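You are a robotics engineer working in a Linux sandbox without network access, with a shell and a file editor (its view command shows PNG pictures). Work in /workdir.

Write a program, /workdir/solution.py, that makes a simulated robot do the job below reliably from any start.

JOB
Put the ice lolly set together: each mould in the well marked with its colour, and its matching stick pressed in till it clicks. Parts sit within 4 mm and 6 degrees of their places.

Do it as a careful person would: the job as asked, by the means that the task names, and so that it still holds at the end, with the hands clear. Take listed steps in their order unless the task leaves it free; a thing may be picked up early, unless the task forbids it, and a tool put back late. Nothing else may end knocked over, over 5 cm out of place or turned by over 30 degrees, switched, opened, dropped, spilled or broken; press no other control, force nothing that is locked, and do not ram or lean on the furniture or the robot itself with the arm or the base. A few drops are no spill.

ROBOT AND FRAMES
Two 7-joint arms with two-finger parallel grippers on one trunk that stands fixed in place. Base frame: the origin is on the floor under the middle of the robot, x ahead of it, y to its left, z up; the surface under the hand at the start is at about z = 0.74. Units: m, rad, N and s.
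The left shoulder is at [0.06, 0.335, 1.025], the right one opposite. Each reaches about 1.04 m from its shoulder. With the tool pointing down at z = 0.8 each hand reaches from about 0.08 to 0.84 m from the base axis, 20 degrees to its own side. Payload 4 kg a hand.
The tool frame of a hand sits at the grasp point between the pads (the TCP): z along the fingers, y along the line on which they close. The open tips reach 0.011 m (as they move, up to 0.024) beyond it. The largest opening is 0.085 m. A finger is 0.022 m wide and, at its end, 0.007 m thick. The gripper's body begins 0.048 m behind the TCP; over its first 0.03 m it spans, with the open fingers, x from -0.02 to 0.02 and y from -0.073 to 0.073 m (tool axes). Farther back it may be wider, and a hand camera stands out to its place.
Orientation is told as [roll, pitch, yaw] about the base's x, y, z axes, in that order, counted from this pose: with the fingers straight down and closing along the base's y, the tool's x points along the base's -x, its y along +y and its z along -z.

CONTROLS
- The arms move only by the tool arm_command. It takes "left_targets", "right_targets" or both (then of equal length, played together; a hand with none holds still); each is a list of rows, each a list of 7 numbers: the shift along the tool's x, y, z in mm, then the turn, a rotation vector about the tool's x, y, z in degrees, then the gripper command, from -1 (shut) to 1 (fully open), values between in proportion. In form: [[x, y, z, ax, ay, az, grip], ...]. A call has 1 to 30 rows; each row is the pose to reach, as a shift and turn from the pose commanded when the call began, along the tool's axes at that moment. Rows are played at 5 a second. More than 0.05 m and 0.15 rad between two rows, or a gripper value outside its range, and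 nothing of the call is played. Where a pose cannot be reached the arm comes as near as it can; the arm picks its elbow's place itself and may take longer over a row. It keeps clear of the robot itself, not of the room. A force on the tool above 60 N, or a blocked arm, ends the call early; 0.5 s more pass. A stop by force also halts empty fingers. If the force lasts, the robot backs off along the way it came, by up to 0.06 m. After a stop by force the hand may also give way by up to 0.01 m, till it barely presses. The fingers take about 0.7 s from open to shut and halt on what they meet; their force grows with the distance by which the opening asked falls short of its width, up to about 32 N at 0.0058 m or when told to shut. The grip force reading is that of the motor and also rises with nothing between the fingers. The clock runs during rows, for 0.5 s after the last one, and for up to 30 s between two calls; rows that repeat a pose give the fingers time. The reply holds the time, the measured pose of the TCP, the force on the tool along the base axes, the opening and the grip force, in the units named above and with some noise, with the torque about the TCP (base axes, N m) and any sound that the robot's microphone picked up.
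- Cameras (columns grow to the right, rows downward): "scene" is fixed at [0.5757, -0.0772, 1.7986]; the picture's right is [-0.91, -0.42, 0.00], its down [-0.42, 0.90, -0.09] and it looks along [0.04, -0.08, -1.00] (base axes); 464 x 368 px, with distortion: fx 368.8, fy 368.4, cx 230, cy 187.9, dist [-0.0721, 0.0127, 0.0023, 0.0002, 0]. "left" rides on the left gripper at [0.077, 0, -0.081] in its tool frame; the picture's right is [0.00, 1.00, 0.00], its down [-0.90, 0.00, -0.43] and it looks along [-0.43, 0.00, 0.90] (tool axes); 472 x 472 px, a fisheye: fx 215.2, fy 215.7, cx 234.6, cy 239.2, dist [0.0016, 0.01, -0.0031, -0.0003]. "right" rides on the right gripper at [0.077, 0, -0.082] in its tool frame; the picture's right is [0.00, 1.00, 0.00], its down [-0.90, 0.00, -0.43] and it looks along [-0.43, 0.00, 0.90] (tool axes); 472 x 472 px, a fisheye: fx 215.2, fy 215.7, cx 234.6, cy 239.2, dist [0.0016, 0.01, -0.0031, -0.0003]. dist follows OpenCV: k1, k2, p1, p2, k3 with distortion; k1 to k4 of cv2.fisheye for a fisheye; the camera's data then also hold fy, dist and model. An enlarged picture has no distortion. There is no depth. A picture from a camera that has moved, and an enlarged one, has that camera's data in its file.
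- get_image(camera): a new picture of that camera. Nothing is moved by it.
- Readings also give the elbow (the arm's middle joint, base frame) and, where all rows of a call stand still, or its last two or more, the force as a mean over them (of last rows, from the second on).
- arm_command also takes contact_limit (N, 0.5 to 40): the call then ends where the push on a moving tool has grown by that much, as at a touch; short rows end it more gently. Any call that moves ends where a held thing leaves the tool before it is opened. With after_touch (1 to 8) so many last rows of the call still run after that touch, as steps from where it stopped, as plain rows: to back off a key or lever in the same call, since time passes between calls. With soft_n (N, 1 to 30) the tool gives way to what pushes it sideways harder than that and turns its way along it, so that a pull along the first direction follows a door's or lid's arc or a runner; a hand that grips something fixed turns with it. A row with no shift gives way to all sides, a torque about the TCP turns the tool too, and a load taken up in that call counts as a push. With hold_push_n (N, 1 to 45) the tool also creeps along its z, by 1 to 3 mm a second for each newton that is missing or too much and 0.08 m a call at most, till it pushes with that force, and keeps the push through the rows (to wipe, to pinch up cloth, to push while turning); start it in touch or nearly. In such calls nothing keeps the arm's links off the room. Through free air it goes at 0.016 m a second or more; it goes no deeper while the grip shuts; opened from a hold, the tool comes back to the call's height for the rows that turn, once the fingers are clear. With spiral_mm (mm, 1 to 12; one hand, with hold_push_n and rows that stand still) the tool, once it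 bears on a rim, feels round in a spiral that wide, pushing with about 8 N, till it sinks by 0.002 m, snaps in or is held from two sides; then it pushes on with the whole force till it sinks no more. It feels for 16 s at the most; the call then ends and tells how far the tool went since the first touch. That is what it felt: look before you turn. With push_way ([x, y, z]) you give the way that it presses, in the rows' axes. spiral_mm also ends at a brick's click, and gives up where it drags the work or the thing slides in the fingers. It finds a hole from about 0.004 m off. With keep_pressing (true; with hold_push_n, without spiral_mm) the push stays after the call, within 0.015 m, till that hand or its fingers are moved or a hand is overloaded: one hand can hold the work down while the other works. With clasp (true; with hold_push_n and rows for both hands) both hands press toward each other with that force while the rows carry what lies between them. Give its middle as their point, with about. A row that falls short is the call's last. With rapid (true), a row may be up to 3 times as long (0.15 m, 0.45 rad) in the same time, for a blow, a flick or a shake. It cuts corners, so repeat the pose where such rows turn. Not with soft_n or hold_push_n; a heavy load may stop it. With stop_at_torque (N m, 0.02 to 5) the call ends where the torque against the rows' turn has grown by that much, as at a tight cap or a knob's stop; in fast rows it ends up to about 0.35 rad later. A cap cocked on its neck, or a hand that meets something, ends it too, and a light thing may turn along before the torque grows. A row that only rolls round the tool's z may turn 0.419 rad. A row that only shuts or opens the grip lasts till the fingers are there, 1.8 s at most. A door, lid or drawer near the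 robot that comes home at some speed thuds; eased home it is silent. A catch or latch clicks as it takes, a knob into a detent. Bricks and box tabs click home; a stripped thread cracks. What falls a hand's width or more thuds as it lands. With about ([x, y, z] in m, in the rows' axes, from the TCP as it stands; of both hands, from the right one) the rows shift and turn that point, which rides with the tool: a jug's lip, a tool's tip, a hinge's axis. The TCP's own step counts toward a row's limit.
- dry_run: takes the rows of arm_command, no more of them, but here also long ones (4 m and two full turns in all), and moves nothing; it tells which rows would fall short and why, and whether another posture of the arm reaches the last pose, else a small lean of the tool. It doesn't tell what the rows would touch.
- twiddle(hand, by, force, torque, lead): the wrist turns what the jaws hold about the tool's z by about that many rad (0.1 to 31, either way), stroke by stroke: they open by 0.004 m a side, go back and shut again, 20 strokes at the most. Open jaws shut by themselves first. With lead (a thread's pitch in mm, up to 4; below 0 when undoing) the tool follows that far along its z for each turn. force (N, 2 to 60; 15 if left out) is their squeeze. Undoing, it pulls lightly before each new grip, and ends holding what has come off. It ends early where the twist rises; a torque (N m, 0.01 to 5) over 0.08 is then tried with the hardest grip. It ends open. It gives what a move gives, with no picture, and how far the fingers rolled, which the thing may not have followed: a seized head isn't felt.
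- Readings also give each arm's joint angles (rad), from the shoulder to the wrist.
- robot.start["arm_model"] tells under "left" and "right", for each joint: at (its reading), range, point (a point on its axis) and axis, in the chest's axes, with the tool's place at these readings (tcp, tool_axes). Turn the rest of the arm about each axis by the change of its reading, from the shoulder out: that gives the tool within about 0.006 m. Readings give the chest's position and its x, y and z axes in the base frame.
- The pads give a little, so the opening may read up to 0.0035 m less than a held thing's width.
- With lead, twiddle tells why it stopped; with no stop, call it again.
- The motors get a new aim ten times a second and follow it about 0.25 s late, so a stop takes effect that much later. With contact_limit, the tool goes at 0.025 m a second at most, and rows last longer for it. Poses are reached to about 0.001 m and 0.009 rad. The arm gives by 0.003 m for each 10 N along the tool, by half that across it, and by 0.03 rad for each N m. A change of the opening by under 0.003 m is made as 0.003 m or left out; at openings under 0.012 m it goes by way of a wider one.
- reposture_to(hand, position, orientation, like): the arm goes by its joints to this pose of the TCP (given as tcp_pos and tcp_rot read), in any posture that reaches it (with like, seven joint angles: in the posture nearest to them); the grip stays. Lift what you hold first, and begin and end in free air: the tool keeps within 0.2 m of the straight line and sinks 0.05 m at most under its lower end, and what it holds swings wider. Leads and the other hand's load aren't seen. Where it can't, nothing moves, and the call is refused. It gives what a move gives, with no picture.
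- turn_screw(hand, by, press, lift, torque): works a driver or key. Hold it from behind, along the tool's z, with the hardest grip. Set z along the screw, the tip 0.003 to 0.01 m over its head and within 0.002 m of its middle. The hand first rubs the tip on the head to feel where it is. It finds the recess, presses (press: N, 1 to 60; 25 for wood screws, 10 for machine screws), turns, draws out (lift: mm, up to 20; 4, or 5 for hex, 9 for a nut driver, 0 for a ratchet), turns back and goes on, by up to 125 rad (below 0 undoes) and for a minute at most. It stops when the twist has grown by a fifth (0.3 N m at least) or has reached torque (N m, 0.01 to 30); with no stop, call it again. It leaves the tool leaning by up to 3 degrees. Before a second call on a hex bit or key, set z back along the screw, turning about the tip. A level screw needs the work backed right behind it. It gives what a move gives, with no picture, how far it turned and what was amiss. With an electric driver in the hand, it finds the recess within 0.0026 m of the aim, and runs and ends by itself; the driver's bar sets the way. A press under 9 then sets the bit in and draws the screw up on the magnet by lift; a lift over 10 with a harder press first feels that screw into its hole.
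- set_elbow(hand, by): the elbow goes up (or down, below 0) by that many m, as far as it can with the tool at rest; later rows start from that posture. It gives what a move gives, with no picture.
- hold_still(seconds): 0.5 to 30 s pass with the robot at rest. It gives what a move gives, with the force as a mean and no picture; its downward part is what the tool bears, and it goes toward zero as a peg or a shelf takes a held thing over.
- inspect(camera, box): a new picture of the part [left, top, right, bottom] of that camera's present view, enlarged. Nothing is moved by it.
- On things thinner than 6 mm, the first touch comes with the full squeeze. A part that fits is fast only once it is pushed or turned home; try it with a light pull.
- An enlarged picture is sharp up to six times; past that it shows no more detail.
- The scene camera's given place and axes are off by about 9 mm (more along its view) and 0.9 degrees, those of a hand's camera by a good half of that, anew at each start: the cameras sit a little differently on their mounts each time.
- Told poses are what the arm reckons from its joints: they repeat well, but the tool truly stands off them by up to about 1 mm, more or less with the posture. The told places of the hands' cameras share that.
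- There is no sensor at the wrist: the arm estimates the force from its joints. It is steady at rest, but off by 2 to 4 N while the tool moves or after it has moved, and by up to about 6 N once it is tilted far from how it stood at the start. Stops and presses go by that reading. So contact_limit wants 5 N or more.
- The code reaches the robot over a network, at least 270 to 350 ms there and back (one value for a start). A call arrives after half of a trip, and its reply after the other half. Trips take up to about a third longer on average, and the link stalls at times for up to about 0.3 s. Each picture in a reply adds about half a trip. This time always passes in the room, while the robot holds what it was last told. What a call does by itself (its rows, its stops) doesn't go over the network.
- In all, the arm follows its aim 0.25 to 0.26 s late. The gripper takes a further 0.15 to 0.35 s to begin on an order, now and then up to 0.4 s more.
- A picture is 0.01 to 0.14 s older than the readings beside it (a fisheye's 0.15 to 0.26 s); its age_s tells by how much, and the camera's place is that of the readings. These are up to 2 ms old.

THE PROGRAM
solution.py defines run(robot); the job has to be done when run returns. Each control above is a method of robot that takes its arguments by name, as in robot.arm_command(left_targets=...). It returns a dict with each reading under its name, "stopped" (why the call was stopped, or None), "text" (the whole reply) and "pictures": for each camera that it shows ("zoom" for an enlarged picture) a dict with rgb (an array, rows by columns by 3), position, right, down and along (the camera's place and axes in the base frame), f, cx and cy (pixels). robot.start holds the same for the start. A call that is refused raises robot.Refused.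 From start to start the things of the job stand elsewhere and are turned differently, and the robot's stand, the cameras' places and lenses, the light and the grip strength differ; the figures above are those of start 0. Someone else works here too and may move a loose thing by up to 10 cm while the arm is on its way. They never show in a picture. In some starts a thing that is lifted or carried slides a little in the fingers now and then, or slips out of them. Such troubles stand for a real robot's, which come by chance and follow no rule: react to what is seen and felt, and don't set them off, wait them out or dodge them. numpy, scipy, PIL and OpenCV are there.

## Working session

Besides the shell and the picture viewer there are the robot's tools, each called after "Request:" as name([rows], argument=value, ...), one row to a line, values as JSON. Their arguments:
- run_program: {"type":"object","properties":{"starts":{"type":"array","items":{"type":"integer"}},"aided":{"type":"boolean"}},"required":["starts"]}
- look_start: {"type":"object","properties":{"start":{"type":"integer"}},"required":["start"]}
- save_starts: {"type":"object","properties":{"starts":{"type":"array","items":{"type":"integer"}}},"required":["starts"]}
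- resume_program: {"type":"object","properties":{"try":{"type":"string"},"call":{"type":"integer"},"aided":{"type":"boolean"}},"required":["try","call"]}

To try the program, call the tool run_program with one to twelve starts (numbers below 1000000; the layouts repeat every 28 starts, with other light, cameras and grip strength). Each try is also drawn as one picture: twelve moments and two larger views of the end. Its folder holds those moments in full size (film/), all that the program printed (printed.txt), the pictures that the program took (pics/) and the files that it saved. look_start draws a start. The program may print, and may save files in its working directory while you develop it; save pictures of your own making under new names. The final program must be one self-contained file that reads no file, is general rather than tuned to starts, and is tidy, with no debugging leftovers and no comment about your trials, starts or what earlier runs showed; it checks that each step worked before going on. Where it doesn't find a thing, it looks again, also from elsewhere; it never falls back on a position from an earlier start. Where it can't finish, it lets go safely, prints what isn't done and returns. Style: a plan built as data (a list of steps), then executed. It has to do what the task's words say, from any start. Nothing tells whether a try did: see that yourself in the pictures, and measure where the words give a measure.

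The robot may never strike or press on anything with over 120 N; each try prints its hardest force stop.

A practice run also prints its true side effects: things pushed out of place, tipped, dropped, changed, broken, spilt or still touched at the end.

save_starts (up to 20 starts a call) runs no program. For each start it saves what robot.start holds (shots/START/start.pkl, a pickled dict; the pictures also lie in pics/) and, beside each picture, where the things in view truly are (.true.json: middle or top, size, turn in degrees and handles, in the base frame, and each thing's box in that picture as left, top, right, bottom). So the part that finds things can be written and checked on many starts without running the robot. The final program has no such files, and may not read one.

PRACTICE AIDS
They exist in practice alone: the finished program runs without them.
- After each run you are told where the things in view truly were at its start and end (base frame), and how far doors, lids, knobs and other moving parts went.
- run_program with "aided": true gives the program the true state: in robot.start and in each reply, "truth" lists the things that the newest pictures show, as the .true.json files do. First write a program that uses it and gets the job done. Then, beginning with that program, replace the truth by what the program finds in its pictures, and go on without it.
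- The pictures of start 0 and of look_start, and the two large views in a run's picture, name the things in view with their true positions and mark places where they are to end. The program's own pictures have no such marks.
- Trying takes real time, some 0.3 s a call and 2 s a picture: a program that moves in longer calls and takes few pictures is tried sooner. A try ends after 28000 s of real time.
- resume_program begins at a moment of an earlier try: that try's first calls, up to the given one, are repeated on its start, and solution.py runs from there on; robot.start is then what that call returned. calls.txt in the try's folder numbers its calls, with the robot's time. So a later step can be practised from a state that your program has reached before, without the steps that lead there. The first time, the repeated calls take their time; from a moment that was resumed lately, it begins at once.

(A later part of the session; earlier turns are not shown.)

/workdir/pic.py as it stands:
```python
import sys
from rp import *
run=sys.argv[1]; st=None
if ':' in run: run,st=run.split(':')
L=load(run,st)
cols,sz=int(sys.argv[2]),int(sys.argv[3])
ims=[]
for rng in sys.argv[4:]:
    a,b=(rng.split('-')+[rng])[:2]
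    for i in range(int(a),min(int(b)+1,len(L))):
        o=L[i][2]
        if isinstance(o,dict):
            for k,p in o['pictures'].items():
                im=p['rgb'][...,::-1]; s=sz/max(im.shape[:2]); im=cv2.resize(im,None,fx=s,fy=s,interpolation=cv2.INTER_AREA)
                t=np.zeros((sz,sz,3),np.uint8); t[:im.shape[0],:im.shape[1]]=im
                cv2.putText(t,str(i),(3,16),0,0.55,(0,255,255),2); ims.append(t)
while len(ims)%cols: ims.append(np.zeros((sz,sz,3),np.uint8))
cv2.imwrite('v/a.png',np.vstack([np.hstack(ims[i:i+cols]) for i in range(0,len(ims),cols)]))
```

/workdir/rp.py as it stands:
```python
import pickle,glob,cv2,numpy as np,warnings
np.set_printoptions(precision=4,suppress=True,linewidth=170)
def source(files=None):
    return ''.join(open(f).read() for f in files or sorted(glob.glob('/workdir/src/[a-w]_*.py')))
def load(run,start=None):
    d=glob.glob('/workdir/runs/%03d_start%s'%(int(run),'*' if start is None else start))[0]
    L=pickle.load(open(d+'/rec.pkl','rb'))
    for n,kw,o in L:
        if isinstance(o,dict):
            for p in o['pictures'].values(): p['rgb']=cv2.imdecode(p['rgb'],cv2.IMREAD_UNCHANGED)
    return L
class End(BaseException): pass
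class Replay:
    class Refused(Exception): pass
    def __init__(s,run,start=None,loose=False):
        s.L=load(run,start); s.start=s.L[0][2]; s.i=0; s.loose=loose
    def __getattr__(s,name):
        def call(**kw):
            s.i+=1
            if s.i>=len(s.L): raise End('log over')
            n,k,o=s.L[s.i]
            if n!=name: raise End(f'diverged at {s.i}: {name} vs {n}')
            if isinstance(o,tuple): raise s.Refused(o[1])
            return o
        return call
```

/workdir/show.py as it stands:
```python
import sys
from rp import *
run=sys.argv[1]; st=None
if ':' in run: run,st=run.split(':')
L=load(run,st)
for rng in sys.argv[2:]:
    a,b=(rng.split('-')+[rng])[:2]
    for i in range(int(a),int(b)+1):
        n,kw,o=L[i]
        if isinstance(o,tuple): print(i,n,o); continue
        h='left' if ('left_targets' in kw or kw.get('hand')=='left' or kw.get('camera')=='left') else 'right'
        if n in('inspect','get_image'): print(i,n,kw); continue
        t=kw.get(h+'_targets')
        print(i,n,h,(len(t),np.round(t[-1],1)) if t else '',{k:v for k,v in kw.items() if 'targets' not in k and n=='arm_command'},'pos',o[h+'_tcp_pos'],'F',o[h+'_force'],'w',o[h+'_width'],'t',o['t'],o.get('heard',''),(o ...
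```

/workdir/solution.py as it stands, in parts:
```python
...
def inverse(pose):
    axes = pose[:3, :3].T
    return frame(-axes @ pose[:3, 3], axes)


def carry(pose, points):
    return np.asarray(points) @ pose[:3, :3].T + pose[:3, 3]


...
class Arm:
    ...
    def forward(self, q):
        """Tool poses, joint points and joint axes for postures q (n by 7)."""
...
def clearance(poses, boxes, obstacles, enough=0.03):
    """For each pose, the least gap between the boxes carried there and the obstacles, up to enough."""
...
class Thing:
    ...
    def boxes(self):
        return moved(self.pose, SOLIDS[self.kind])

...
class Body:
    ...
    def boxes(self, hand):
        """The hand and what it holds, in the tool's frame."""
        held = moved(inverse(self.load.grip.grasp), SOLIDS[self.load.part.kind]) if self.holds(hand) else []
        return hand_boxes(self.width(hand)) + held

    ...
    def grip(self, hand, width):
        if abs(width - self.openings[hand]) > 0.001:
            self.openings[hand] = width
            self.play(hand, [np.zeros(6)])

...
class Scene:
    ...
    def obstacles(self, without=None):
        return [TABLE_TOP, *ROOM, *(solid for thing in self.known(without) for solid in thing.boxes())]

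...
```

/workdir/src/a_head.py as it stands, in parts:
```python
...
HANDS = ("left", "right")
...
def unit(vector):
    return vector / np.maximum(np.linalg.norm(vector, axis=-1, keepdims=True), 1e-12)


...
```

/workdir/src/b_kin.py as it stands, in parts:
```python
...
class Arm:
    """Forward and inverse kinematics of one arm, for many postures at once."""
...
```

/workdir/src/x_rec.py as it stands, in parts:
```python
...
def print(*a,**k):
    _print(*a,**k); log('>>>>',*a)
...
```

Request:
run_program(starts=[0,3], aided=true)

```text
start 0: the program ran to its end; ended at 1292 s after 545 calls; force stops 0; side effects: none; picture: runs/012_start0/film.png
truly, at the start (base frame, m): lolly stand middle [0.467, -0.156, 0.76], turned 154.0 degrees; red lolly mould middle [0.377, 0.015, 0.782], turned 57.0 degrees; orange lolly mould middle [0.784, -0.23, 0.782], turned 145.0 degrees; yellow lolly mould middle [0.684, -0.009, 0.782], turned 162.0 degrees; green lolly mould middle [0.517, 0.14, 0.782], turned -79.0 degrees; blue lolly mould middle [0.597, 0.041, 0.782], turned 44.0 degrees; purple lolly mould middle [0.713, -0.201, 0.782], turned -49.0 degrees; red lolly stick middle [0.777, -0.39, 0.76], turned 77.0 degrees; orange lolly stick middle [0.784, 0.192, 0.76], turned -88.0 degrees; yellow lolly stick middle [0.822, 0.02, 0.76], turned 164.0 degrees; green lolly stick middle [0.516, -0.467, 0.76], turned 170.0 degrees; blue lolly stick middle [0.62, -0.358, 0.76], turned 45.0 degrees; purple lolly stick middle [0.63, 0.175, 0.76], turned -173.0 degrees; stick holder middle [0.66, 0.3, 0.772], turned -90.0 degrees
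truly, at the end (base frame, m): lolly stand middle [0.468, -0.156, 0.76], turned 154.0 degrees; red lolly mould middle [0.549, -0.162, 0.786], turned -26.0 degrees; orange lolly mould middle [0.481, -0.129, 0.786], turned 154.0 degrees; yellow lolly mould middle [0.413, -0.097, 0.786], turned 154.0 degrees; green lolly mould middle [0.52, -0.222, 0.786], turned 154.0 degrees; blue lolly mould middle [0.452, -0.189, 0.786], turned -26.0 degrees; purple lolly mould middle [0.385, -0.156, 0.786], turned 154.0 degrees; red lolly stick middle [0.549, -0.163, 0.819], turned -26.0 degrees; orange lolly stick middle [0.482, -0.129, 0.819], turned -27.0 degrees; yellow lolly stick middle [0.413, -0.097, 0.819], turned -26.0 degrees; green lolly stick middle [0.52, -0.222, 0.819], turned 154.0 degrees; blue lolly stick middle [0.452, -0.189, 0.819], turned -27.0 degrees; purple lolly stick middle [0.385, -0.156, 0.819], turned -26.0 degrees
seat mould blue: the wood holder is not where it was
All moulds are in their wells, and all sticks clicked in.
calls 546 cpu 34

start 3: the program ran to its end; ended at 2241 s after 866 calls; force stops 0; side effects: none; picture: runs/012_start3/film.png
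truly, at the start (base frame, m): lolly stand middle [0.724, -0.343, 0.76], turned -4.0 degrees; red lolly mould middle [0.553, -0.219, 0.782], turned -65.0 degrees; orange lolly mould middle [0.546, -0.474, 0.782], turned -178.0 degrees; yellow lolly mould middle [0.691, -0.146, 0.782], turned 126.0 degrees; green lolly mould middle [0.525, -0.289, 0.782], turned -98.0 degrees; blue lolly mould middle [0.411, -0.366, 0.782], turned -4.0 degrees; purple lolly mould middle [0.555, -0.402, 0.782], turned -10.0 degrees; red lolly stick middle [0.683, -0.522, 0.76], turned 111.0 degrees; orange lolly stick middle [0.677, -0.031, 0.76], turned 27.0 degrees; yellow lolly stick middle [0.35, 0.168, 0.76], turned -8.0 degrees; green lolly stick middle [0.365, -0.549, 0.76], turned -109.0 degrees; blue lolly stick middle [0.586, -0.822, 0.76], turned 33.0 degrees; purple lolly stick middle [0.791, 0.187, 0.76], turned -69.0 degrees; stick holder middle [0.56, 0.2, 0.772], turned -90.0 degrees; stick holder middle [0.56, -0.68, 0.772], turned -90.0 degrees
truly, at the end (base frame, m): lolly stand middle [0.729, -0.355, 0.76], turned 0.0 degrees; red lolly mould middle [0.653, -0.385, 0.786], turned 0.0 degrees; orange lolly mould middle [0.729, -0.385, 0.786], turned -180.0 degrees; yellow lolly mould middle [0.804, -0.384, 0.786], turned -180.0 degrees; green lolly mould middle [0.654, -0.32, 0.786], turned 0.0 degrees; blue lolly mould middle [0.729, -0.318, 0.786], turned -180.0 degrees; purple lolly mould middle [0.306, -0.148, 0.761], turned 65.0 degrees; red lolly stick middle [0.654, -0.385, 0.819], turned -179.0 degrees; orange lolly stick middle [0.729, -0.385, 0.819], turned 1.0 degrees; yellow lolly stick middle [0.805, -0.384, 0.819], turned -180.0 degrees; green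 lolly stick middle [0.655, -0.32, 0.819], turned 1.0 degrees; blue lolly stick middle [0.73, -0.318, 0.819], turned -180.0 degrees; purple lolly stick middle [0.358, -0.166, 0.763], turned 70.0 degrees; stick holder middle [0.56, -0.68, 0.772], turned -90.0 degrees
seat stick purple: the purple mould is not to be seen where it was
seat stick purple: the purple mould is not in its well
seat stick blue: the purple stick is not where it was
seat stick green: the green mould is not to be seen where it was
seat stick green: the green mould is not in its well
seat stick yellow: the right hand fell short of its aim
seat mould purple: there is no way to bring the purple mould to its place
seat mould green: there is no way to bring the green mould to its place
seat stick purple: the purple mould is not in its well
seat stick green: the green mould is not in its well
seat mould purple: there is no way to bring the purple mould to its place
seat stick purple: the purple mould is not in its well
Not in place: purple mould, purple stick.
calls 867 cpu 60
```

```bash
cd /workdir && grep -E "MOVE.*stick|lower|>>>" runs/012_start0/log.txt | cut -c1-110 | sed -n 1,60p; echo; grep -n -E "stick|>>>" runs/012_start3/log.txt | head -3; awk '/MOVE purple stick/{f=1} f' runs/012_start3/log.txt | cut -c1-120 | head -90
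```

```text
[86] lower 0.4 [-2.4, 0.9, 0.9] True 
[94] >>>> seat mould blue: the wood holder is not where it was
[160] lower 0.3 [-3.1, 0.6, 0.3] True 
[188] lower 0.5 [-2.4, 1.8, 1.0] True 
[214] lower 0.7 [-1.4, 2.8, -0.7] True 
[240] lower 0.6 [-2.1, 2.8, 0.3] True 
[266] lower 0.8 [-2.4, 0.4, -0.5] True 
[270] MOVE purple stick False left 28/-106 table [0.59 0.16] 4.3182 685.8000
[284] MOVE purple stick True left 28/-106 table [0.59 0.16] 4.3182 728.7000
[291] lower -0.3 [-1.4, -0.7, 0.4] True 
[294] MOVE purple stick False left 28/-50 seat [ 0.387 -0.153] 0.2754 751.5000
[305] MOVE purple stick True left 28/-50 seat [ 0.387 -0.153] 0.2754 768.6000
[317] lower 0.3 [-0.2, 2.0, 0.6] True snap
[321] MOVE blue stick False right 28/106 table [0.38 0.19] 4.2904 798.8000
[335] MOVE blue stick True right 28/106 table [0.38 0.19] 4.2904 828.3000
[343] lower 0.4 [-2.4, -0.5, 3.3] False 
[346] MOVE blue stick False left 28/-50 seat [ 0.454 -0.189] 0.6371 848.6000
[359] MOVE blue stick True left 28/-50 seat [ 0.454 -0.189] 0.6371 887.3000
[370] lower 0.3 [0.5, 0.9, 2.3] True snap
[374] MOVE green stick False right 28/-58 seat [ 0.522 -0.221] 0.8376 923.0000
[387] MOVE green stick True right 28/-58 seat [ 0.522 -0.221] 0.8376 947.3000
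[399] lower 0.0 [-3.7, 4.8, 1.4] True snap
[403] MOVE yellow stick False right 12/-150 table [ 0.71 -0.02] 6.4621 977.9000
[415] MOVE yellow stick True right 12/-150 table [ 0.71 -0.02] 6.4621 998.8000
[422] lower -0.9 [-3.7, 2.3, 2.5] False 
[425] MOVE yellow stick False left 28/-50 seat [ 0.415 -0.097] 0.6022 1014.7000
[438] MOVE yellow stick True left 28/-50 seat [ 0.415 -0.097] 0.6022 1048.2000
[449] lower -0.0 [0.5, 1.9, 0.6] True snap
[453] MOVE orange stick False left 28/-50 seat [ 0.483 -0.129] 0.3327 1082.3000
[464] MOVE orange stick True left 28/-50 seat [ 0.483 -0.129] 0.3327 1106.3000
[476] lower -0.0 [2.2, 1.4, 2.0] True snap
[480] MOVE red stick False right 28/122 table [0.38 0.19] 4.7349 1140.6000
[494] MOVE red stick True right 28/122 table [0.38 0.19] 4.7349 1171.1000
[501] lower 7.2 [-1.6, 1.7, -1.6] True 
[504] MOVE red stick False left 28/-50 seat [ 0.55  -0.162] 0.6320 1188.2000
[517] MOVE red stick True left 28/-50 seat [ 0.55  -0.162] 0.6320 1226.4000
[528] lower -0.1 [1.0, 2.5, 3.1] True snap
[545] >>>> All moulds are in their wells, and all sticks clicked in.

73:[222] MOVE purple stick False right 28/-66 rim [ 0.805 -0.313] 4.9385 520.0000
74:[227] measure purple stick seen 0.32 agree 0.99 bare 0.00 d [ 1.  -0.9  0.3] r [-0.6 -1.5 -0.4]
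75:[229] measure purple stick seen 0.32 agree 0.97 bare 0.01 d [-0.  -0.1 -0.1] r [-0.6 -0.4 -0.1]
[222] MOVE purple stick False right 28/-66 rim [ 0.805 -0.313] 4.9385 520.0000
[227] measure purple stick seen 0.32 agree 0.99 bare 0.00 d [ 1.  -0.9  0.3] r [-0.6 -1.5 -0.4]
[229] measure purple stick seen 0.32 agree 0.97 bare 0.01 d [-0.  -0.1 -0.1] r [-0.6 -0.4 -0.1]
[232] grip 0.0281 0.0280 [0.0005 0.0016] None
[234] in hand purple stick seen 0.30 agree 0.89 bare 0.00 d [ 0.7  0.3 -0.9] r [-0.3 -0.5  1.2]
[234] MOVE purple stick True right 28/-66 rim [ 0.805 -0.313] 4.9385 548.0000
[240] in hand purple stick seen 0.31 agree 0.88 bare 0.03 d [-0.5 -0.2  1. ] r [-0.3 -0.2 -0.2]
[241] measure purple mould seen 0.13 agree 0.91 bare 0.00 d [-1.3 -1.7 -0.8] r [0.5 0.2 1.6]
[243] in hand purple stick seen 0.31 agree 0.89 bare 0.03 d [ 0.1 -0.4 -0.4] r [-0.   0.   0.2]
[244] measure purple mould seen 0.13 agree 0.90 bare 0.00 d [ 0.4 -0.6 -0.1] r [ 0.3 -0.   0.7]
[248] in hand purple stick seen 0.31 agree 0.60 bare 0.03 d [ 0.5 -0.5 -0.3] r [-0.2 -0.4  0.5]
[249] >>>> seat stick purple: the purple mould is not to be seen where it was
[343] >>>> seat stick purple: the purple mould is not in its well
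[347] in hand purple stick seen 0.31 agree 0.62 bare 0.00 d [ 1.1  0.  -1.1] r [-1.8 -3.  -0.2]
[350] lower -0.5 [1.3, -1.2, 1.7] True 
[353] MOVE blue stick False right 28/-122 table [ 0.5  -0.02] 6.3786 942.8000
[358] measure blue stick seen 0.29 agree 1.00 bare 0.00 d [0.5 1.5 2.2] r [-0.5 -0.7  0.1]
[360] measure blue stick seen 0.24 agree 0.98 bare 0.00 d [ 0.1  0.1 -0.2] r [-0.1 -0.1  0.1]
[363] grip 0.0281 0.0280 [0.0005 0.0065] None
[365] in hand blue stick seen 0.19 agree 0.99 bare 0.00 d [-0.2  0.2 -0.1] r [ 0.1 -0.1  0.8]
[365] MOVE blue stick True right 28/-122 table [ 0.5  -0.02] 6.3786 964.8000
[369] >>>> seat stick blue: the purple stick is not where it was
[468] MOVE blue stick True right 28/-122 table [0.53 0.07] 5.1857 1342.7000
[472] in hand blue stick seen 0.24 agree 0.97 bare 0.00 d [-0.1  0.4 -1.2] r [-1.8 -1.2  0.1]
[475] lower -0.2 [-1.3, -1.2, 3.3] False 
[478] MOVE blue stick False right 28/-50 seat [ 0.728 -0.308] 1.9354 1363.6000
[482] measure blue stick seen 0.30 agree 0.97 bare 0.00 d [ 0.3  0.1 -0.7] r [ 0.1 -0.2 -0.2]
[484] measure blue stick seen 0.30 agree 0.96 bare 0.00 d [ 0.2 -0.   0.5] r [ 0.1 -0.1 -0.1]
[487] grip 0.0281 0.0280 [0.0006 0.0069] None
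[489] in hand blue stick seen 0.30 agree 0.88 bare 0.00 d [-0.6  0.3 -0.5] r [-0.3  0.2  1.5]
[489] MOVE blue stick True right 28/-50 seat [ 0.728 -0.308] 1.9354 1382.0000
[495] in hand blue stick seen 0.30 agree 0.91 bare 0.00 d [ 1.1 -0.7 -0.7] r [ 0.2 -0.  -0.1]
[496] measure blue mould seen 0.13 agree 0.95 bare 0.00 d [0.2 1.1 0.4] r [-0.3 -0.4 -0.6]
[498] in hand blue stick seen 0.30 agree 0.91 bare 0.00 d [0.  0.3 0.4] r [-0.   0.1  0.1]
[499] measure blue mould seen 0.14 agree 0.97 bare 0.00 d [0.1 0.3 0.3] r [-0.1 -0.1 -0.1]
[502] lower 0.6 [2.0, -2.7, 1.8] True snap
[506] measure blue stick seen 0.15 agree 1.00 bare 0.00 d [-0.3  0.1 -0.3] r [ 0.1  0.1 -0.1]
[506] MOVE green stick False right 28/-106 table [ 0.53 -0.17] 4.2764 1416.7000
[510] measure green stick seen 0.29 agree 0.97 bare 0.00 d [0.7 0.1 0.7] r [0.  0.4 0. ]
[512] measure green stick seen 0.31 agree 0.97 bare 0.00 d [-0.1 -0.1  0. ] r [-0.1 -0.2  0. ]
[515] grip 0.0281 0.0280 [0.0004 0.0029] None
[517] in hand green stick seen 0.28 agree 0.93 bare 0.00 d [-0.4  0.7 -0.3] r [0.2 0.  0.4]
[517] MOVE green stick True right 28/-106 table [ 0.53 -0.17] 4.2764 1438.3000
[521] in hand green stick seen 0.28 agree 0.95 bare 0.00 d [ 0.3 -0.2  0.1] r [0.  0.  0.1]
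[524] lower -0.4 [-1.8, -1.6, 3.4] False 
[527] MOVE green stick False right 28/-50 seat [ 0.654 -0.302] 0.4262 1458.3000
[531] measure green stick seen 0.30 agree 0.89 bare 0.00 d [ 0.9 -0.1 -0.7] r [-0.2 -0.3  0.1]
[533] measure green stick seen 0.30 agree 0.88 bare 0.00 d [-0.2  0.3  0.4] r [0.1 0.  0. ]
[536] grip 0.0281 0.0280 [0.0004 0.0029] None
[538] in hand green stick seen 0.31 agree 0.75 bare 0.13 d [ 0.  -0.1 -0. ] r [0.2 0.1 0. ]
[538] MOVE green stick True right 28/-50 seat [ 0.654 -0.302] 0.4262 1476.0000
[543] in hand green stick seen 0.30 agree 0.86 bare 0.01 d [-0.4 -7.2  0.9] r [-13.    2.3  -0.4]
[544] >>>> seat stick green: the green mould is not to be seen where it was
[554] >>>> seat stick green: the green mould is not in its well
[558] in hand green stick seen 0.30 agree 0.89 bare 0.00 d [1.8 0.3 0.3] r [0.1 0.6 0.1]
[561] lower -0.4 [1.8, -1.2, 1.3] True 
[564] MOVE yellow stick False right 28/-66 rim [ 0.804 -0.387] 5.2514 1536.8000
[568] measure yellow stick seen 0.31 agree 0.97 bare 0.00 d [ 2.3 -0.9  0.7] r [-1.3  0.1 -0. ]
[570] measure yellow stick seen 0.31 agree 0.97 bare 0.00 d [-0.2  0.1  0.1] r [ 0.2 -0.1 -0. ]
[573] grip 0.0281 0.0280 [0.0007 0.0048] None
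[575] in hand yellow stick seen 0.30 agree 0.93 bare 0.00 d [ 0.7  1.1 -0.7] r [0.6 0.  1.3]
[575] MOVE yellow stick True right 28/-66 rim [ 0.804 -0.387] 5.2514 1558.6000
[580] in hand yellow stick seen 0.31 agree 0.89 bare 0.00 d [ 1.7 -0.9  0.3] r [ 0.2 -0.2  0.6]
[581] measure yellow mould seen 0.12 agree 1.00 bare 0.00 d [-0.2  2.8 -0.4] r [ 0.2 -0.3  0.8]
[583] in hand yellow stick seen 0.31 agree 0.88 bare 0.00 d [ 0.1 -0.   0. ] r [ 0.1 -0.1 -0. ]
[584] measure yellow mould seen 0.13 agree 0.88 bare 0.00 d [ 0.5  0.6 -0.2] r [-0.1 -0.1 -0.6]
[587] lower 3.2 [2.1, -4.4, -0.9] True 
[591] measure yellow stick seen 0.17 agree 0.95 bare 0.00 d [-0.5 -0.8 -0.5] r [-0.2  0.4 -0.5]
[591] MOVE yellow stick False right 12/-30 seat [ 0.804 -0.383] 1.0224 1593.9000
[596] measure yellow stick seen 0.11 agree 0.96 bare 0.00 d [0.4 0.4 0.4] r [ 0.4 -0.2  0.1]
[598] measure yellow stick seen 0.12 agree 0.97 bare 0.00 d [-0.2  0.   0.1] r [-0.  0. -0.]
[601] grip 0.0119 0.0120 [0.0002 0.0056] None
[603] in hand yellow stick seen 0.19 agree 0.83 bare 0.00 d [-0.3  0.7 -0.7] r [ 0.6  0.4 -0. ]
[603] MOVE yellow stick True right 12/-30 seat [ 0.804 -0.383] 1.0224 1620.5000
[608] in hand yellow stick seen 0.20 agree 0.95 bare 0.00 d [ 0.4 -0.8  0.3] r [-0.1 -0.6 -0.2]
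[609] measure yellow mould seen 0.13 agree 0.90 bare 0.00 d [-1.2 -2.1  2.3] r [-0.2  0.7  1.8]
[611] in hand yellow stick seen 0.19 agree 0.91 bare 0.00 d [-0.4  0.1  0.1] r [ 0.   0.5 -0. ]
[612] measure yellow mould seen 0.12 agree 0.97 bare 0.00 d [-0.   0.2  0.2] r [-0.1  0.1 -0.1]
[615] lower 0.2 [-1.5, -2.8, 9.1] False snap
[617] >>>> seat stick yellow: the right hand fell short of its aim
[652] MOVE orange stick False left 28/-122 table [0.38 0.34] 8.0193 1806.5000
[659] measure orange stick seen 0.29 agree 0.93 bare 0.00 d [-1.2  1.5  1.7] r [-0.9 -0.6 -0.6]
[661] measure orange stick seen 0.24 agree 0.97 bare 0.00 d [-0.1 -0.3 -0.2] r [-0.1 -0.1  0. ]
[664] grip 0.0281 0.0280 [0.0006 0.0033] None
[666] in hand orange stick seen 0.22 agree 0.95 bare 0.00 d [ 0.6 -0.1 -0.2] r [-0.3 -0.1 -0.4]
[666] MOVE orange stick True left 28/-122 table [0.38 0.34] 8.0193 1845.6000
[670] in hand orange stick seen 0.22 agree 0.97 bare 0.00 d [ 0.   1.1 -0.1] r [-0.1 -0.  -0. ]
[673] lower -0.3 [0.2, -1.8, 1.0] True 
[676] MOVE orange stick False right 28/-44 seat [ 0.727 -0.387] 3.7709 1866.4000
[683] measure orange stick seen 0.30 agree 0.99 bare 0.00 d [ 0.1 -2.2  0.4] r [ 0.2  0.1 -0. ]
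```

```bash
cd /workdir && python3 show.py 12:3 245-247 539-542 585-589 613-617 | cut -c1-230; cat > tru.py <<'EOF'
import sys
from rp import *
run=sys.argv[1]; st=None
if ':' in run: run,st=run.split(':')
L=load(run,st); keys=sys.argv[2].split(','); last={}
a,b=map(int,sys.argv[3].split('-')) if len(sys.argv)>3 else (0,len(L))
for i in range(a,min(b+1,len(L))):
    o=L[i][2]
    if isinstance(o,dict):
        for t in o.get('truth',[]):
            if any(k in t['name'] for k in keys):
                v=np.r_[np.array(t['centre'])*1000,t['yaw'],t['tilt']]; n=t['name']+('L' if 'holder' in t['name'] and v[1]>-200 else '')
                if n not in last or np.abs(v-last[n]).max()>1.5: print(i,n.replace('lolly ',''),v); last[n]=v
EOF
python3 tru.py 12:3 stand; python3 tru.py 12:3 purple 220-250;  python3 tru.py 12:3 green 530-560; python3 pic.py 12:3 4 330 243 244 248 538 542 543 544 584 591 611 612 618-620
```

```text
245 arm_command right (3, array([ 0.2, -0.2,  0.1, -0.1,  0.5,  0. , -1. ])) {} pos [0.7917, -0.2995, 0.9482] F [0.8, -2.7, -3.9] w 0.0281 t 564.5  
246 arm_command right (6, array([70.2, -2.6, 32.2, -0.2, -0.2, -0. , -1. ])) {'contact_limit': 7} pos [0.7921, -0.2996, 0.8864] F [-0.1, -2.5, -4.5] w 0.0281 t 568.3  stopped in row 4 (right hand): the force on the tool changed by
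247 arm_command right (5, array([-56. ,   1.4, -25.6,  -0.2,   0. ,  -0.1,  -1. ])) {} pos [0.791, -0.2992, 0.9483] F [-0.6, -3.6, -4.0] w 0.0281 t 570.1  
539 arm_command right (6, array([ 67.2,  -0.2, -43.9,  -0.1,  -0. ,   0. ,  -1. ])) {} pos [0.5132, -0.1387, 0.8955] F [-0.1, -1.7, -3.5] w 0.0281 t 1478.8  
540 reposture_to right  {} pos [0.6531, -0.3194, 1.0104] F [1.8, -2.8, -0.3] w 0.0281 t 1485.0  
541 arm_command right (4, array([30.6, -1.4, 25.9,  0.1, -0.2, -0.1, -1. ])) {} pos [0.6538, -0.3198, 0.9705] F [2.3, -3.0, -1.2] w 0.0281 t 1486.6  
542 get_image {'camera': 'right'}
585 arm_command right (3, array([ 0. ,  0.6,  1.3,  0.4,  0.1, -0.2, -1. ])) {} pos [0.7901, -0.3991, 0.9478] F [2.0, -4.7, -2.3] w 0.0281 t 1582.1  
586 arm_command right (6, array([70.5, -1.4, 31.2,  0.2, -0.2,  0.1, -1. ])) {'contact_limit': 7} pos [0.7904, -0.3991, 0.8711] F [1.9, -3.9, -2.5] w 0.0281 t 1586.4  
587 arm_command right (9, array([11.5,  0.3,  4.8, -0.1, -0. ,  0.2, -1. ])) {'contact_limit': 6} pos [0.7904, -0.3982, 0.8659] F [2.1, -4.4, -0.9] w 0.0281 t 1588.6  stopped in row 7 (right hand): the force on the tool changed by
588 arm_command right (1, array([ 0. ,  0. ,  0. ,  0. ,  0. ,  0. , -0.1])) {} pos [0.7903, -0.3982, 0.8658] F [1.9, -4.4, -1.8] w 0.0389 t 1590.1  
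589 arm_command right (6, array([  0. ,   0. , -45. ,   0. ,   0. ,   0. ,  -0.1])) {} pos [0.7636, -0.4303, 0.8836] F [2.1, -3.9, -3.0] w 0.0389 t 1592.1  
613 arm_command right (3, array([-0.5, -0.4, -0.3,  0.3, -0.4, -0.1, -1. ])) {} pos [0.797, -0.3852, 0.9516] F [0.6, -1.7, -1.8] w 0.0119 t 1632.9  
614 arm_command right (4, array([21.5,  0.7, 37.7, -0.3, -0. ,  0.1, -1. ])) {'contact_limit': 7} pos [0.7972, -0.3847, 0.9082] F [0.2, -1.2, -2.7] w 0.0119 t 1635.9  
615 arm_command right (28, array([25.8, -0.1, 44.4,  0.2,  0.2, -0. , -1. ])) {'contact_limit': 14} pos [0.7974, -0.3848, 0.8664] F [-1.5, -2.8, 9.1] w 0.0119 t 1642.3 snap 
616 arm_command right (1, array([ 0. ,  0. ,  0. ,  0. ,  0. ,  0. , -0.5])) {} pos [0.7971, -0.3848, 0.8664] F [0.0, -2.3, -2.9] w 0.0229 t 1644.5  
617 arm_command right (6, array([  0. ,   0. , -45. ,   0. ,   0. ,   0. ,  -0.5])) {} pos [0.7747, -0.3856, 0.8961] F [-0.6, -1.3, -2.8] w 0.0229 t 1646.6  
0 stand [ 724. -343.  760.   -4.    0.]
540 stand [ 726. -357.  760.    1.    0.]
789 stand [ 727. -354.  760.    0.    0.]
821 stand [ 729. -355.  760.    0.    0.]
220 purple mould [ 802. -313.  786.   -4.    0.]
220 purple stick [791. 187. 760. -69. 106.]
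232 purple stick [792. 187. 760. -67. 106.]
233 purple stick [792. 187. 810. -67. 106.]
236 purple stick [830. -59. 827.  -9.  65.]
237 purple stick [ 804. -314.  934.   35.    0.]
242 purple stick [ 804. -315.  908.   37.    0.]
246 purple mould [ 802. -314.  791.   -4.    0.]
246 purple stick [ 804. -315.  846.   38.    1.]
247 purple mould [ 801. -313.  853.   -4.    0.]
247 purple stick [ 803. -314.  908.   38.    1.]
250 purple mould [ 801. -315.  934.   -4.    0.]
250 purple stick [ 803. -316.  989.   38.    1.]
530 green mould [ 653. -301.  786.   -4.    0.]
530 green stick [ 535. -178.  760. -150.  106.]
537 green stick [ 535. -178.  811. -150.  106.]
539 green stick [ 536. -178.  891. -150.  106.]
540 green mould [ 650. -324.  787.    1.   11.]
540 green stick [ 651. -312.  969.  176.   14.]
541 green stick [ 652. -312.  929.  176.   13.]
545 green stick [ 652. -311.  968.  176.   13.]
546 green stick [ 640. -304.  974.  -92.   74.]
547 green stick [ 641. -304.  934.  -92.   74.]
549 green stick [ 642. -325.  933.  156.   60.]
552 green stick [ 636. -284.  933.   43.   60.]
555 green stick [ 435. -341.  810.   30.  106.]
556 green stick [ 437. -341.  811.   30.  106.]
559 green stick [ 434. -341.  785.   30.  106.]
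560 green stick [ 434. -342.  768.   30.  106.]
```

View /workdir/v/a.png

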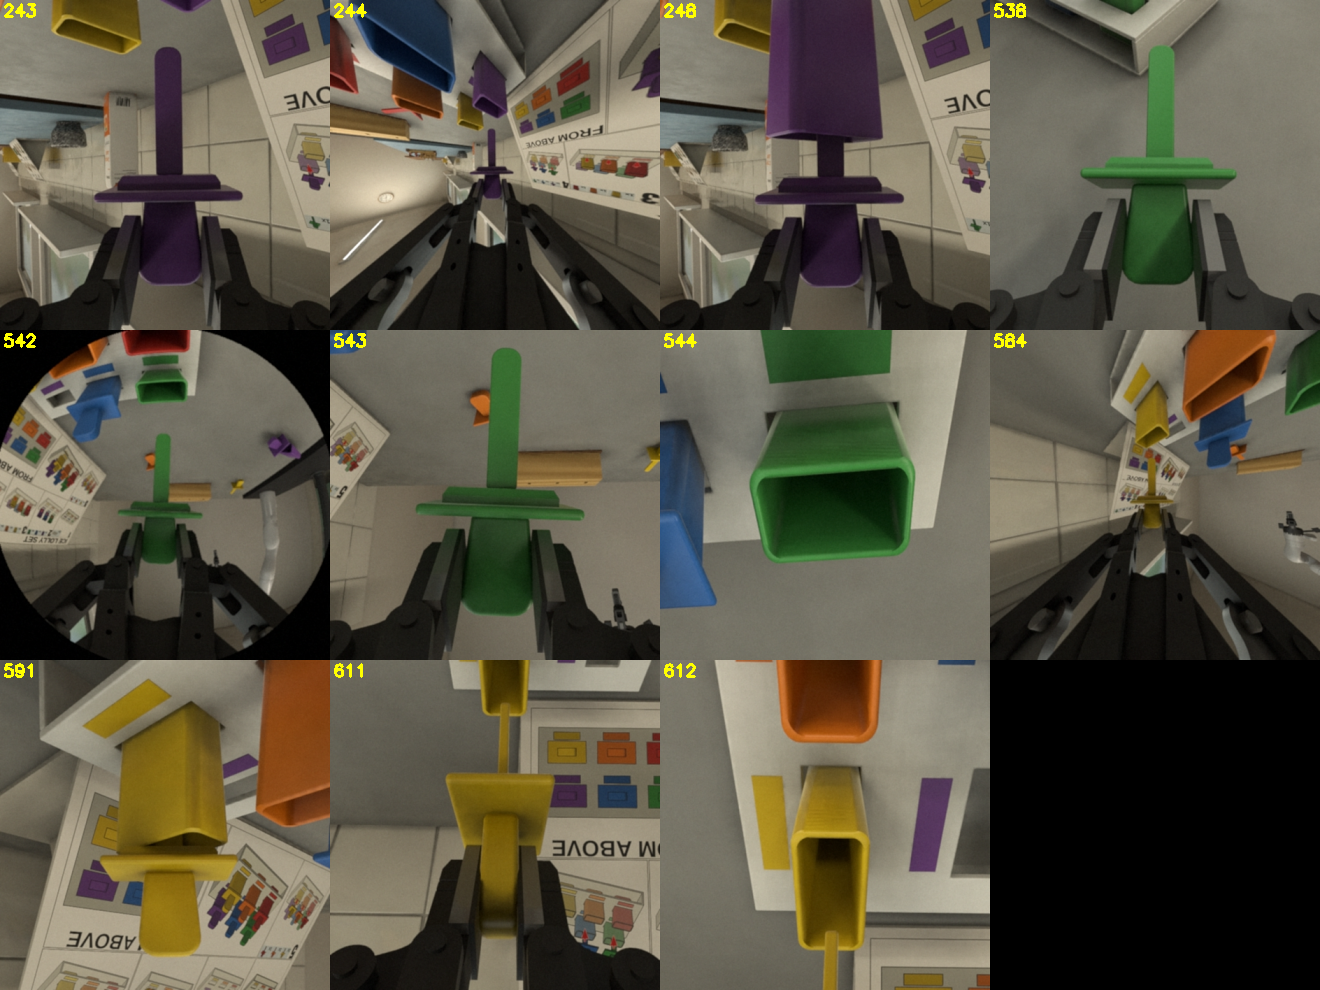

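```bash
cd /workdir && python3 tru.py 12:3 yellow 585-620 | head -12; cat > st.py <<'EOF'
"""state of a recorded run at a call, by replay with the run's own code"""
from rp import *
import glob,io,contextlib
class Stop(BaseException): pass
def state(run,start,call,hook=None):
    d=glob.glob('/workdir/runs/%03d_start%s'%(int(run),start))[0]
    G={}; exec(open(d+'/solution.py').read().split('import pickle, time, traceback')[0],G)
    r=Replay(run,start); jobs=[]
    init=G['Job'].__init__
    def i2(s,robot): init(s,robot); jobs.append(s)
    G['Job'].__init__=i2
    r.L=r.L[:call]
    if hook: hook(G,r)
    try:
        with contextlib.redirect_stdout(io.StringIO()): G['run'](r)
    except End as e:
        if 'over' not in str(e): print(e)
    return G,jobs[0]
EOF
cat > t11.py <<'EOF'
from st import *
G,job=state(12,3,540); globals().update(G)
L=load(12,3); q0=np.array(L[539][2]['right_joint angles']); q1=np.array(L[540][2]['right_joint angles']); like=np.array(L[540][1]['like'])
print(q0,q1,like,sep='\n')
b=job.body; q=np.linspace(q0,q1,21); T=b.arms['right'].forward(q)[0]
m=job.scene.parts['mould','green']
for t in T:
    s=t@inverse(b.load.grip.grasp)
    print(t[:3,3],carry(s,[0,0,-.062]),clearance(t,b.boxes('right'),job.scene.obstacles(),0.1).round(3),clearance(t,b.boxes('right'),m.boxes(),0.1).round(3))
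print(L[540][2]['text'][-400:])
EOF
time python3 t11.py
```

```text
585 yellow mould [ 801. -385.  786. -180.    0.]
585 yellow stick [ 803. -384.  907.  139.    0.]
586 yellow stick [ 804. -383.  830.  139.    0.]
587 yellow stick [ 804. -383.  825.  139.    0.]
602 yellow stick [ 804. -382.  874.  139.    0.]
604 yellow stick [ 804. -384.  915.  139.    0.]
605 yellow stick [ 804. -384.  966.  179.    0.]
606 yellow stick [ 804. -384.  926.  179.    1.]
610 yellow stick [ 802. -384.  903. -179.    1.]
614 yellow stick [ 803. -385.  860. -179.    0.]
615 yellow mould [ 803. -385.  786. -179.    0.]
615 yellow stick [ 803. -385.  819. -179.    0.]
diverged at 309: arm_command vs reposture_to
[ 1.094  0.869  0.318  1.567  0.73   1.223 -2.321]
[-0.552  0.93  -0.475  0.939 -0.468  1.525 -1.34 ]
[-0.5554  0.9327 -0.4853  0.9387 -0.4623  1.5234 -1.3409]
[ 0.5136 -0.1385  0.8952] [ 0.56   -0.2147  0.9263] 0.1 0.1
[ 0.5127 -0.1534  0.881 ] [ 0.5552 -0.234   0.906 ] 0.1 0.1
[ 0.5111 -0.1662  0.8679] [ 0.5493 -0.2506  0.8864] 0.094 0.094
[ 0.5092 -0.1767  0.8562] [ 0.5426 -0.2644  0.8678] 0.082 0.084
[ 0.5075 -0.1852  0.846 ] [ 0.5356 -0.2753  0.8504] 0.071 0.092
[ 0.5064 -0.1917  0.8376] [ 0.5289 -0.2834  0.8345] 0.059 0.096
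[ 0.5062 -0.1964  0.8312] [ 0.5229 -0.2887  0.8202] 0.049 0.1
[ 0.5073 -0.1996  0.8269] [ 0.5181 -0.2916  0.808 ] 0.042 0.098
[ 0.5101 -0.2018  0.8249] [ 0.5149 -0.2922  0.7979] 0.037 0.089
[ 0.5146 -0.2034  0.8253] [ 0.5138 -0.2911  0.7903] 0.035 0.082
[ 0.5211 -0.2048  0.8284] [ 0.5151 -0.2886  0.7853] 0.036 0.078
[ 0.5296 -0.2065  0.8341] [ 0.519  -0.2854  0.7832] 0.039 0.069
[ 0.54   -0.2092  0.8426] [ 0.5256 -0.282   0.7842] 0.04 0.061
[ 0.5522 -0.2134  0.854 ] [ 0.535  -0.2791  0.7884] 0.045 0.058
[ 0.566  -0.2195  0.8682] [ 0.547  -0.2774  0.796 ] 0.053 0.054
[ 0.5809 -0.2281  0.8852] [ 0.5615 -0.2775  0.807 ] 0.047 0.047
[ 0.5965 -0.2396  0.905 ] [ 0.5781 -0.2801  0.8216] 0.044 0.046
[ 0.6122 -0.2544  0.9275] [ 0.5962 -0.2857  0.8399] 0.031 0.031
[ 0.6275 -0.2727  0.9527] [ 0.6153 -0.2949  0.8617] 0.033 0.033
[ 0.6415 -0.2946  0.9803] [ 0.6347 -0.3081  0.887 ] 0.059 0.059
[ 0.6536 -0.3202  1.0101] [ 0.6535 -0.3255  0.9158] 0.087 0.088
ight_tcp_pos: [0.6531, -0.3194, 1.0104]
right_tcp_rot: [0.03, -0.862, 1.503]
right_force: [1.8, -2.8, -0.3]
right_torque: [0.44, 0.07, 0.18]
right_width: 0.0281
right_finger_force: 24.9
right_joint angles: [-0.552, 0.93, -0.475, 0.939, -0.468, 1.525, -1.34]
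right_elbow: [0.3429, -0.5112, 1.2789]
chest position: [-0.0001, -0.0, 1.0247]
chest axes: [[1.0, 0.0, 0.0], [0.0, 1.0, 0.0], [0.0, 0.0, 1.0]]
real	0m20.609s
user	0m19.992s
sys	0m0.869s
```

```bash
cd /workdir && cat > t11.py <<'EOF'
from rp import *
exec(source())
rows=[]
for run,st in ((12,3),(12,0),(11,0)):
    L=load(run,st); R=dict(L[0][2]); chest=np.array(R['chest position']); arms={h:Arm(R['arm_model'][h],chest) for h in HANDS}; pics=0
    for i,(n,kw,o) in enumerate(L):
        if n=='reposture_to':
            h=kw['hand']; q0=np.array(R[h+'_joint angles']); q1=np.array(kw['like'])
            T=arms[h].forward(np.linspace(q0,q1,41))[0][:,:3,3]
            sink=min(T[0,2],T[-1,2])-T[:,2].min(); d=unit(T[-1]-T[0]); dev=np.linalg.norm(np.cross(T-T[0],d),axis=1).max()
            if isinstance(o,tuple): rows.append((run,st,i,np.abs(q1-q0).max(),sink,dev,-1,0,pics))
            else: rows.append((run,st,i,np.abs(q1-q0).max(),sink,dev,o['t']-R['t'],np.abs(np.array(o[h+'_joint angles'])-q1).max(),pics))
        if isinstance(o,dict):
            if n in('inspect','get_image'): pics+=1
            else: pics=0; R.update(o)
A=np.array(rows); ok=(A[:,6]>0)&(A[:,8]==0)
p=np.polyfit(A[ok,3],A[ok,6],1); print(p,len(A),ok.sum())
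ex=A[:,6]-np.polyval(p,A[:,3])
print('refused'); print(A[A[:,6]<0][:,:6])
m=(A[:,6]>0)&((A[:,4]>0.04)|(A[:,5]>0.17)|(ok&(ex>1)))
print(np.c_[A[m],ex[m]].round(3)[:45])
print(np.sort(A[:,7])[-10:])
EOF
python3 t11.py
```

```text
[2.8462 1.1767] 680 201
refused
[[  12.        3.      235.        2.0254    0.0002    0.0508]
 [  12.        3.      251.        1.3374    0.0293    0.0297]
 [  12.        3.      256.        2.1238    0.        0.0031]
 [  12.        3.      261.        4.2397    0.0133    0.0137]
 [  12.        3.      262.        2.1199    0.        0.0032]
 [  12.        3.      265.        2.1327    0.        0.0031]
 [  12.        3.      305.        4.8246    0.        0.0721]
 [  12.        3.      336.        5.2319    0.0676    0.0746]
 [  12.        3.      461.        5.2289    0.0689    0.0758]
 [  12.        3.      490.        3.5378    0.        0.0452]
 [  12.        3.      692.        3.9747    0.        0.1277]
 [  12.        3.      743.        3.5088    0.        0.0407]
 [  12.        0.      176.        3.5804    0.        0.0095]
 [  11.        0.      129.        3.584     0.        0.0096]
 [  11.        0.      252.        1.794     0.0278    0.0938]
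 [  11.        0.      282.        1.5455    0.        0.0341]
 [  11.        0.      310.        5.122     0.0365    0.037 ]
 [  11.        0.      315.        5.1192    0.0058    0.1035]
 [  11.        0.      348.        5.2241    0.0545    0.0594]
 [  11.        0.      353.        5.2032    0.        0.1461]
 [  11.        0.      477.        5.131     0.0358    0.0366]
 [  11.        0.      482.        5.1192    0.0051    0.1034]
 [  11.        0.      519.        4.6107    0.0293    0.0338]
 [  11.        0.      520.        2.3054    0.        0.0053]
 [  11.        0.      523.        2.3177    0.        0.0068]
 [  11.        0.      540.        5.2191    0.0544    0.0594]
 [  11.        0.      545.        5.2012    0.        0.1466]
 [  11.        0.      753.        1.6912    0.0051    0.0125]
 [  11.        0.      779.        5.131     0.0366    0.0369]
 [  11.        0.      784.        5.1262    0.0055    0.1039]
 [  11.        0.      808.        4.9688    0.        0.1569]
 [  11.        0.      810.        2.4978    0.        0.0444]
 [  11.        0.      815.        4.8678    0.0053    0.0219]
 [  11.        0.      816.        2.4339    0.0043    0.0048]
 [  11.        0.      818.        1.2209    0.        0.0013]
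 [  11.        0.      821.        2.4518    0.        0.0037]
 [  11.        0.      822.        1.2259    0.        0.001 ]
 [  11.        0.      825.        1.2318    0.        0.0007]
 [  11.        0.      836.        4.4439    0.0353    0.0441]
 [  11.        0.      837.        2.2219    0.        0.0056]
 [  11.        0.      840.        2.2379    0.        0.0076]
 [  11.        0.      857.        5.2211    0.0535    0.0585]
 [  11.        0.      862.        5.1972    0.        0.1466]
 [  11.        0.      935.        5.129     0.0365    0.0368]
 [  11.        0.      940.        5.1212    0.0047    0.1037]
 [  11.        0.      976.        4.4638    0.0353    0.0426]
 [  11.        0.      977.        2.2319    0.        0.0055]
 [  11.        0.      980.        2.2388    0.        0.0077]
 [  11.        0.     1006.        5.2241    0.0537    0.0585]
 [  11.        0.     1011.        5.2032    0.        0.1463]
 [  11.        0.     1041.        3.9135    0.        0.0063]
 [  11.        0.     1164.        5.23      0.0674    0.0746]
 [  11.        0.     1230.        3.9244    0.0114    0.013 ]
 [  11.        0.     1284.        3.9316    0.0108    0.0127]
 [  11.        0.     1326.        5.234     0.0681    0.0748]]
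[[ 12.      3.      9.      5.252   0.076   0.096  16.6     0.009   1.      0.474]
 [ 12.      3.     29.      5.198   0.056   0.061  16.4     0.014   1.      0.429]
 [ 12.      3.     49.      1.305   0.      0.205   4.5     0.019   0.     -0.392]
 [ 12.      3.     58.      5.224   0.047   0.054  16.5     0.025   1.      0.456]
 [ 12.      3.     61.      1.443   0.      0.241  10.8     0.042   1.      5.518]
 [ 12.      3.    278.      5.243   0.076   0.096  16.8     0.01    1.      0.7  ]
 [ 12.      3.    302.      4.899   0.078   0.108  15.1     0.035   0.     -0.019]
 [ 12.      3.    316.      5.152   0.082   0.116  15.8     0.016   0.     -0.039]
 [ 12.      3.    319.      5.14    0.054   0.06   16.3     0.065   1.      0.494]
 [ 12.      3.    330.      5.124   0.041   0.041  16.2     0.012   1.      0.44 ]
 [ 12.      3.    397.      5.247   0.076   0.096  16.6     0.039   1.      0.488]
 [ 12.      3.    411.      5.155   0.04    0.041  16.2     0.067   1.      0.352]
 [ 12.      3.    420.      4.845   0.102   0.114  15.6     0.033   1.      0.635]
 [ 12.      3.    441.      5.154   0.083   0.117  15.9     0.004   0.      0.055]
 [ 12.      3.    444.      5.138   0.056   0.061  16.2     0.052   1.      0.399]
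 [ 12.      3.    455.      5.127   0.041   0.041  16.2     0.021   1.      0.431]
 [ 12.      3.    479.      1.144   0.042   0.059   4.7     0.014   0.      0.268]
 [ 12.      3.    540.      1.649   0.071   0.095   6.2     0.01    0.      0.329]
 [ 12.      3.    565.      1.916   0.011   0.045   8.4     0.024   0.      1.771]
 [ 12.      3.    577.      3.614   0.001   0.141  14.      0.022   0.      2.538]
 [ 12.      3.    627.      5.248   0.077   0.096  16.6     0.006   1.      0.486]
 [ 12.      3.    647.      5.193   0.055   0.061  16.5     0.011   1.      0.543]
 [ 12.      3.    656.      1.196   0.      0.172   4.3     0.043   0.     -0.28 ]
 [ 12.      3.    680.      2.12    0.      0.279   7.3     0.01    0.      0.088]
 [ 12.      3.    767.      2.966   0.053   0.064   9.6     0.033   0.     -0.018]
 [ 12.      3.    828.      1.253   0.062   0.072   4.4     0.027   0.     -0.344]
 [ 12.      3.    840.      1.437   0.024   0.133   7.      0.041   0.      1.735]
 [ 12.      3.    856.      1.267   0.041   0.066   4.3     0.014   0.     -0.483]
 [ 12.      0.      9.      5.248   0.076   0.096  16.5     0.015   1.      0.387]
 [ 12.      0.     23.      5.106   0.041   0.041  16.1     0.064   1.      0.392]
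 [ 12.      0.     29.      5.189   0.056   0.061  16.5     0.03    1.      0.554]
 [ 12.      0.     49.      1.539   0.      0.183   4.9     0.009   0.     -0.658]
 [ 12.      0.    113.      5.25    0.076   0.097  16.6     0.007   1.      0.481]
 [ 12.      0.    127.      5.112   0.041   0.041  16.1     0.051   1.      0.375]
 [ 12.      0.    133.      5.194   0.056   0.061  16.4     0.007   1.      0.44 ]
 [ 12.      0.    347.      2.371   0.      0.231   8.4     0.07    0.      0.475]
 [ 12.      0.    375.      1.244   0.      0.171   5.3     0.039   1.      0.582]
 [ 12.      0.    454.      2.649   0.108   0.172   9.8     0.021   1.      1.084]
 [ 12.      0.    505.      2.333   0.      0.229   8.      0.037   0.      0.183]
 [ 11.      0.      9.      5.245   0.076   0.096  16.5     0.013   1.      0.395]
 [ 11.      0.     29.      5.196   0.056   0.061  16.4     0.037   1.      0.435]
 [ 11.      0.     49.      1.51    0.      0.183   5.      0.005   0.     -0.475]
 [ 11.      0.    288.      1.127   0.007   0.184   4.6     0.036   0.      0.215]
 [ 11.      0.    325.      5.11    0.04    0.041  16.1     0.074   1.      0.38 ]
 [ 11.      0.    331.      5.198   0.055   0.06   16.4     0.021   1.      0.429]]
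[0.0769 0.0779 0.081  0.0851 0.0863 0.0888 0.0895 0.0916 0.0986 0.1047]
```

```bash
cd /workdir && python3 - <<'EOF'
from rp import *
import collections
c=collections.Counter()
for run,st in ((12,3),(12,0),(11,0)):
    L=load(run,st)
    for i,(n,kw,o) in enumerate(L):
        if isinstance(o,tuple): c[n+o[1][:330]]+=1
        elif n not in('inspect','get_image','start'):
            for line in o['text'].split('\n'):
                if not line.startswith(('t:','left_','right_','chest','left joints allow','right joints allow')): 
                    import re; c[n+' '+re.sub(r'-?\d+\.?\d*','#',line)[:260]]+=1
for k,v in c.most_common(): print(v,k)
L=load(12,3)
for i in (615,616,617): print([l for l in L[i][2]['text'].split('\n') if 'right_joint' in l or 'right_elbow' in l or 'short' in l or 'allow' in l])
print(L[0][2]['arm_model']['right']['range'])
for i in (235,256,490): print(L[i][1], L[i-1][0],L[i-2][0]); 
EOF
```

```text
55 reposture_toit found no way there; nothing moved
33 arm_command stopped in row # (right hand): the force on the tool changed by as much as was asked; the commanded pose now lies on the row's line, as far along as the tool got
12 arm_command heard: snap
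11 arm_command stopped in row # (left hand): the force on the tool changed by as much as was asked; the commanded pose now lies on the row's line, as far along as the tool got
['right_joint angles: [-0.548, 1.112, -1.054, 1.251, 1.262, 0.831, 2.517]', 'right_elbow: [0.3748, -0.5328, 1.2163]', "right joints allow a turn about the tool's z of: [6.283, -0.524]"]
['right_joint angles: [-0.55, 1.108, -1.051, 1.255, 1.262, 0.827, 2.515]', 'right_elbow: [0.374, -0.5331, 1.218]', "right joints allow a turn about the tool's z of: [6.283, -0.524]"]
['right_joint angles: [-0.588, 1.04, -1.079, 1.314, 1.218, 0.853, 2.515]', 'right_elbow: [0.3551, -0.5371, 1.243]', "right joints allow a turn about the tool's z of: [6.283, -0.524]"]
[[-3.05433, 3.05433], [-2.19911, 2.19911], [-3.05433, 3.05433], [0.03491, 2.53073], [-3.05433, 3.05433], [-2.04204, 2.04204], [-3.05433, 3.05433]]
{'hand': 'right', 'position': [0.7925156070687175, -0.2968877216464605, 0.974045558318374], 'orientation': [0.059079721249328754, -1.162873895398227, -1.0065993244756977], 'like': [0.23448415034668296, 1.04556602207475, -0.46302285998357884, 1.0934587225217236, 1.6263201075544942, 1.4451999784223122, 1.0814003330099744]} inspect arm_command
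{'hand': 'right', 'position': [0.7435348847169422, -0.25391424207841784, 1.0080414908593054], 'orientation': [-7.356894339449749e-06, -0.3500203120430152, -0.7853979056065483], 'like': [0.08535555985956053, 0.8817115442052518, -0.48394791773642815, 0.7425386055526175, 0.6939320946861418, 1.4495147761113978, 1.9318389022599542]} get_image arm_command
{'hand': 'right', 'position': [0.7277716868797521, -0.32605013397828175, 0.9711733808515735], 'orientation': [0.046266243807565055, -0.8670207969411002, 1.476781450978911], 'like': [-0.4215691062438495, 1.1898423711184778, -0.4243118796964636, 0.46632091888028215, -0.4600892375165986, 1.692806262820195, -1.4418079845725615]} inspect arm_command
```

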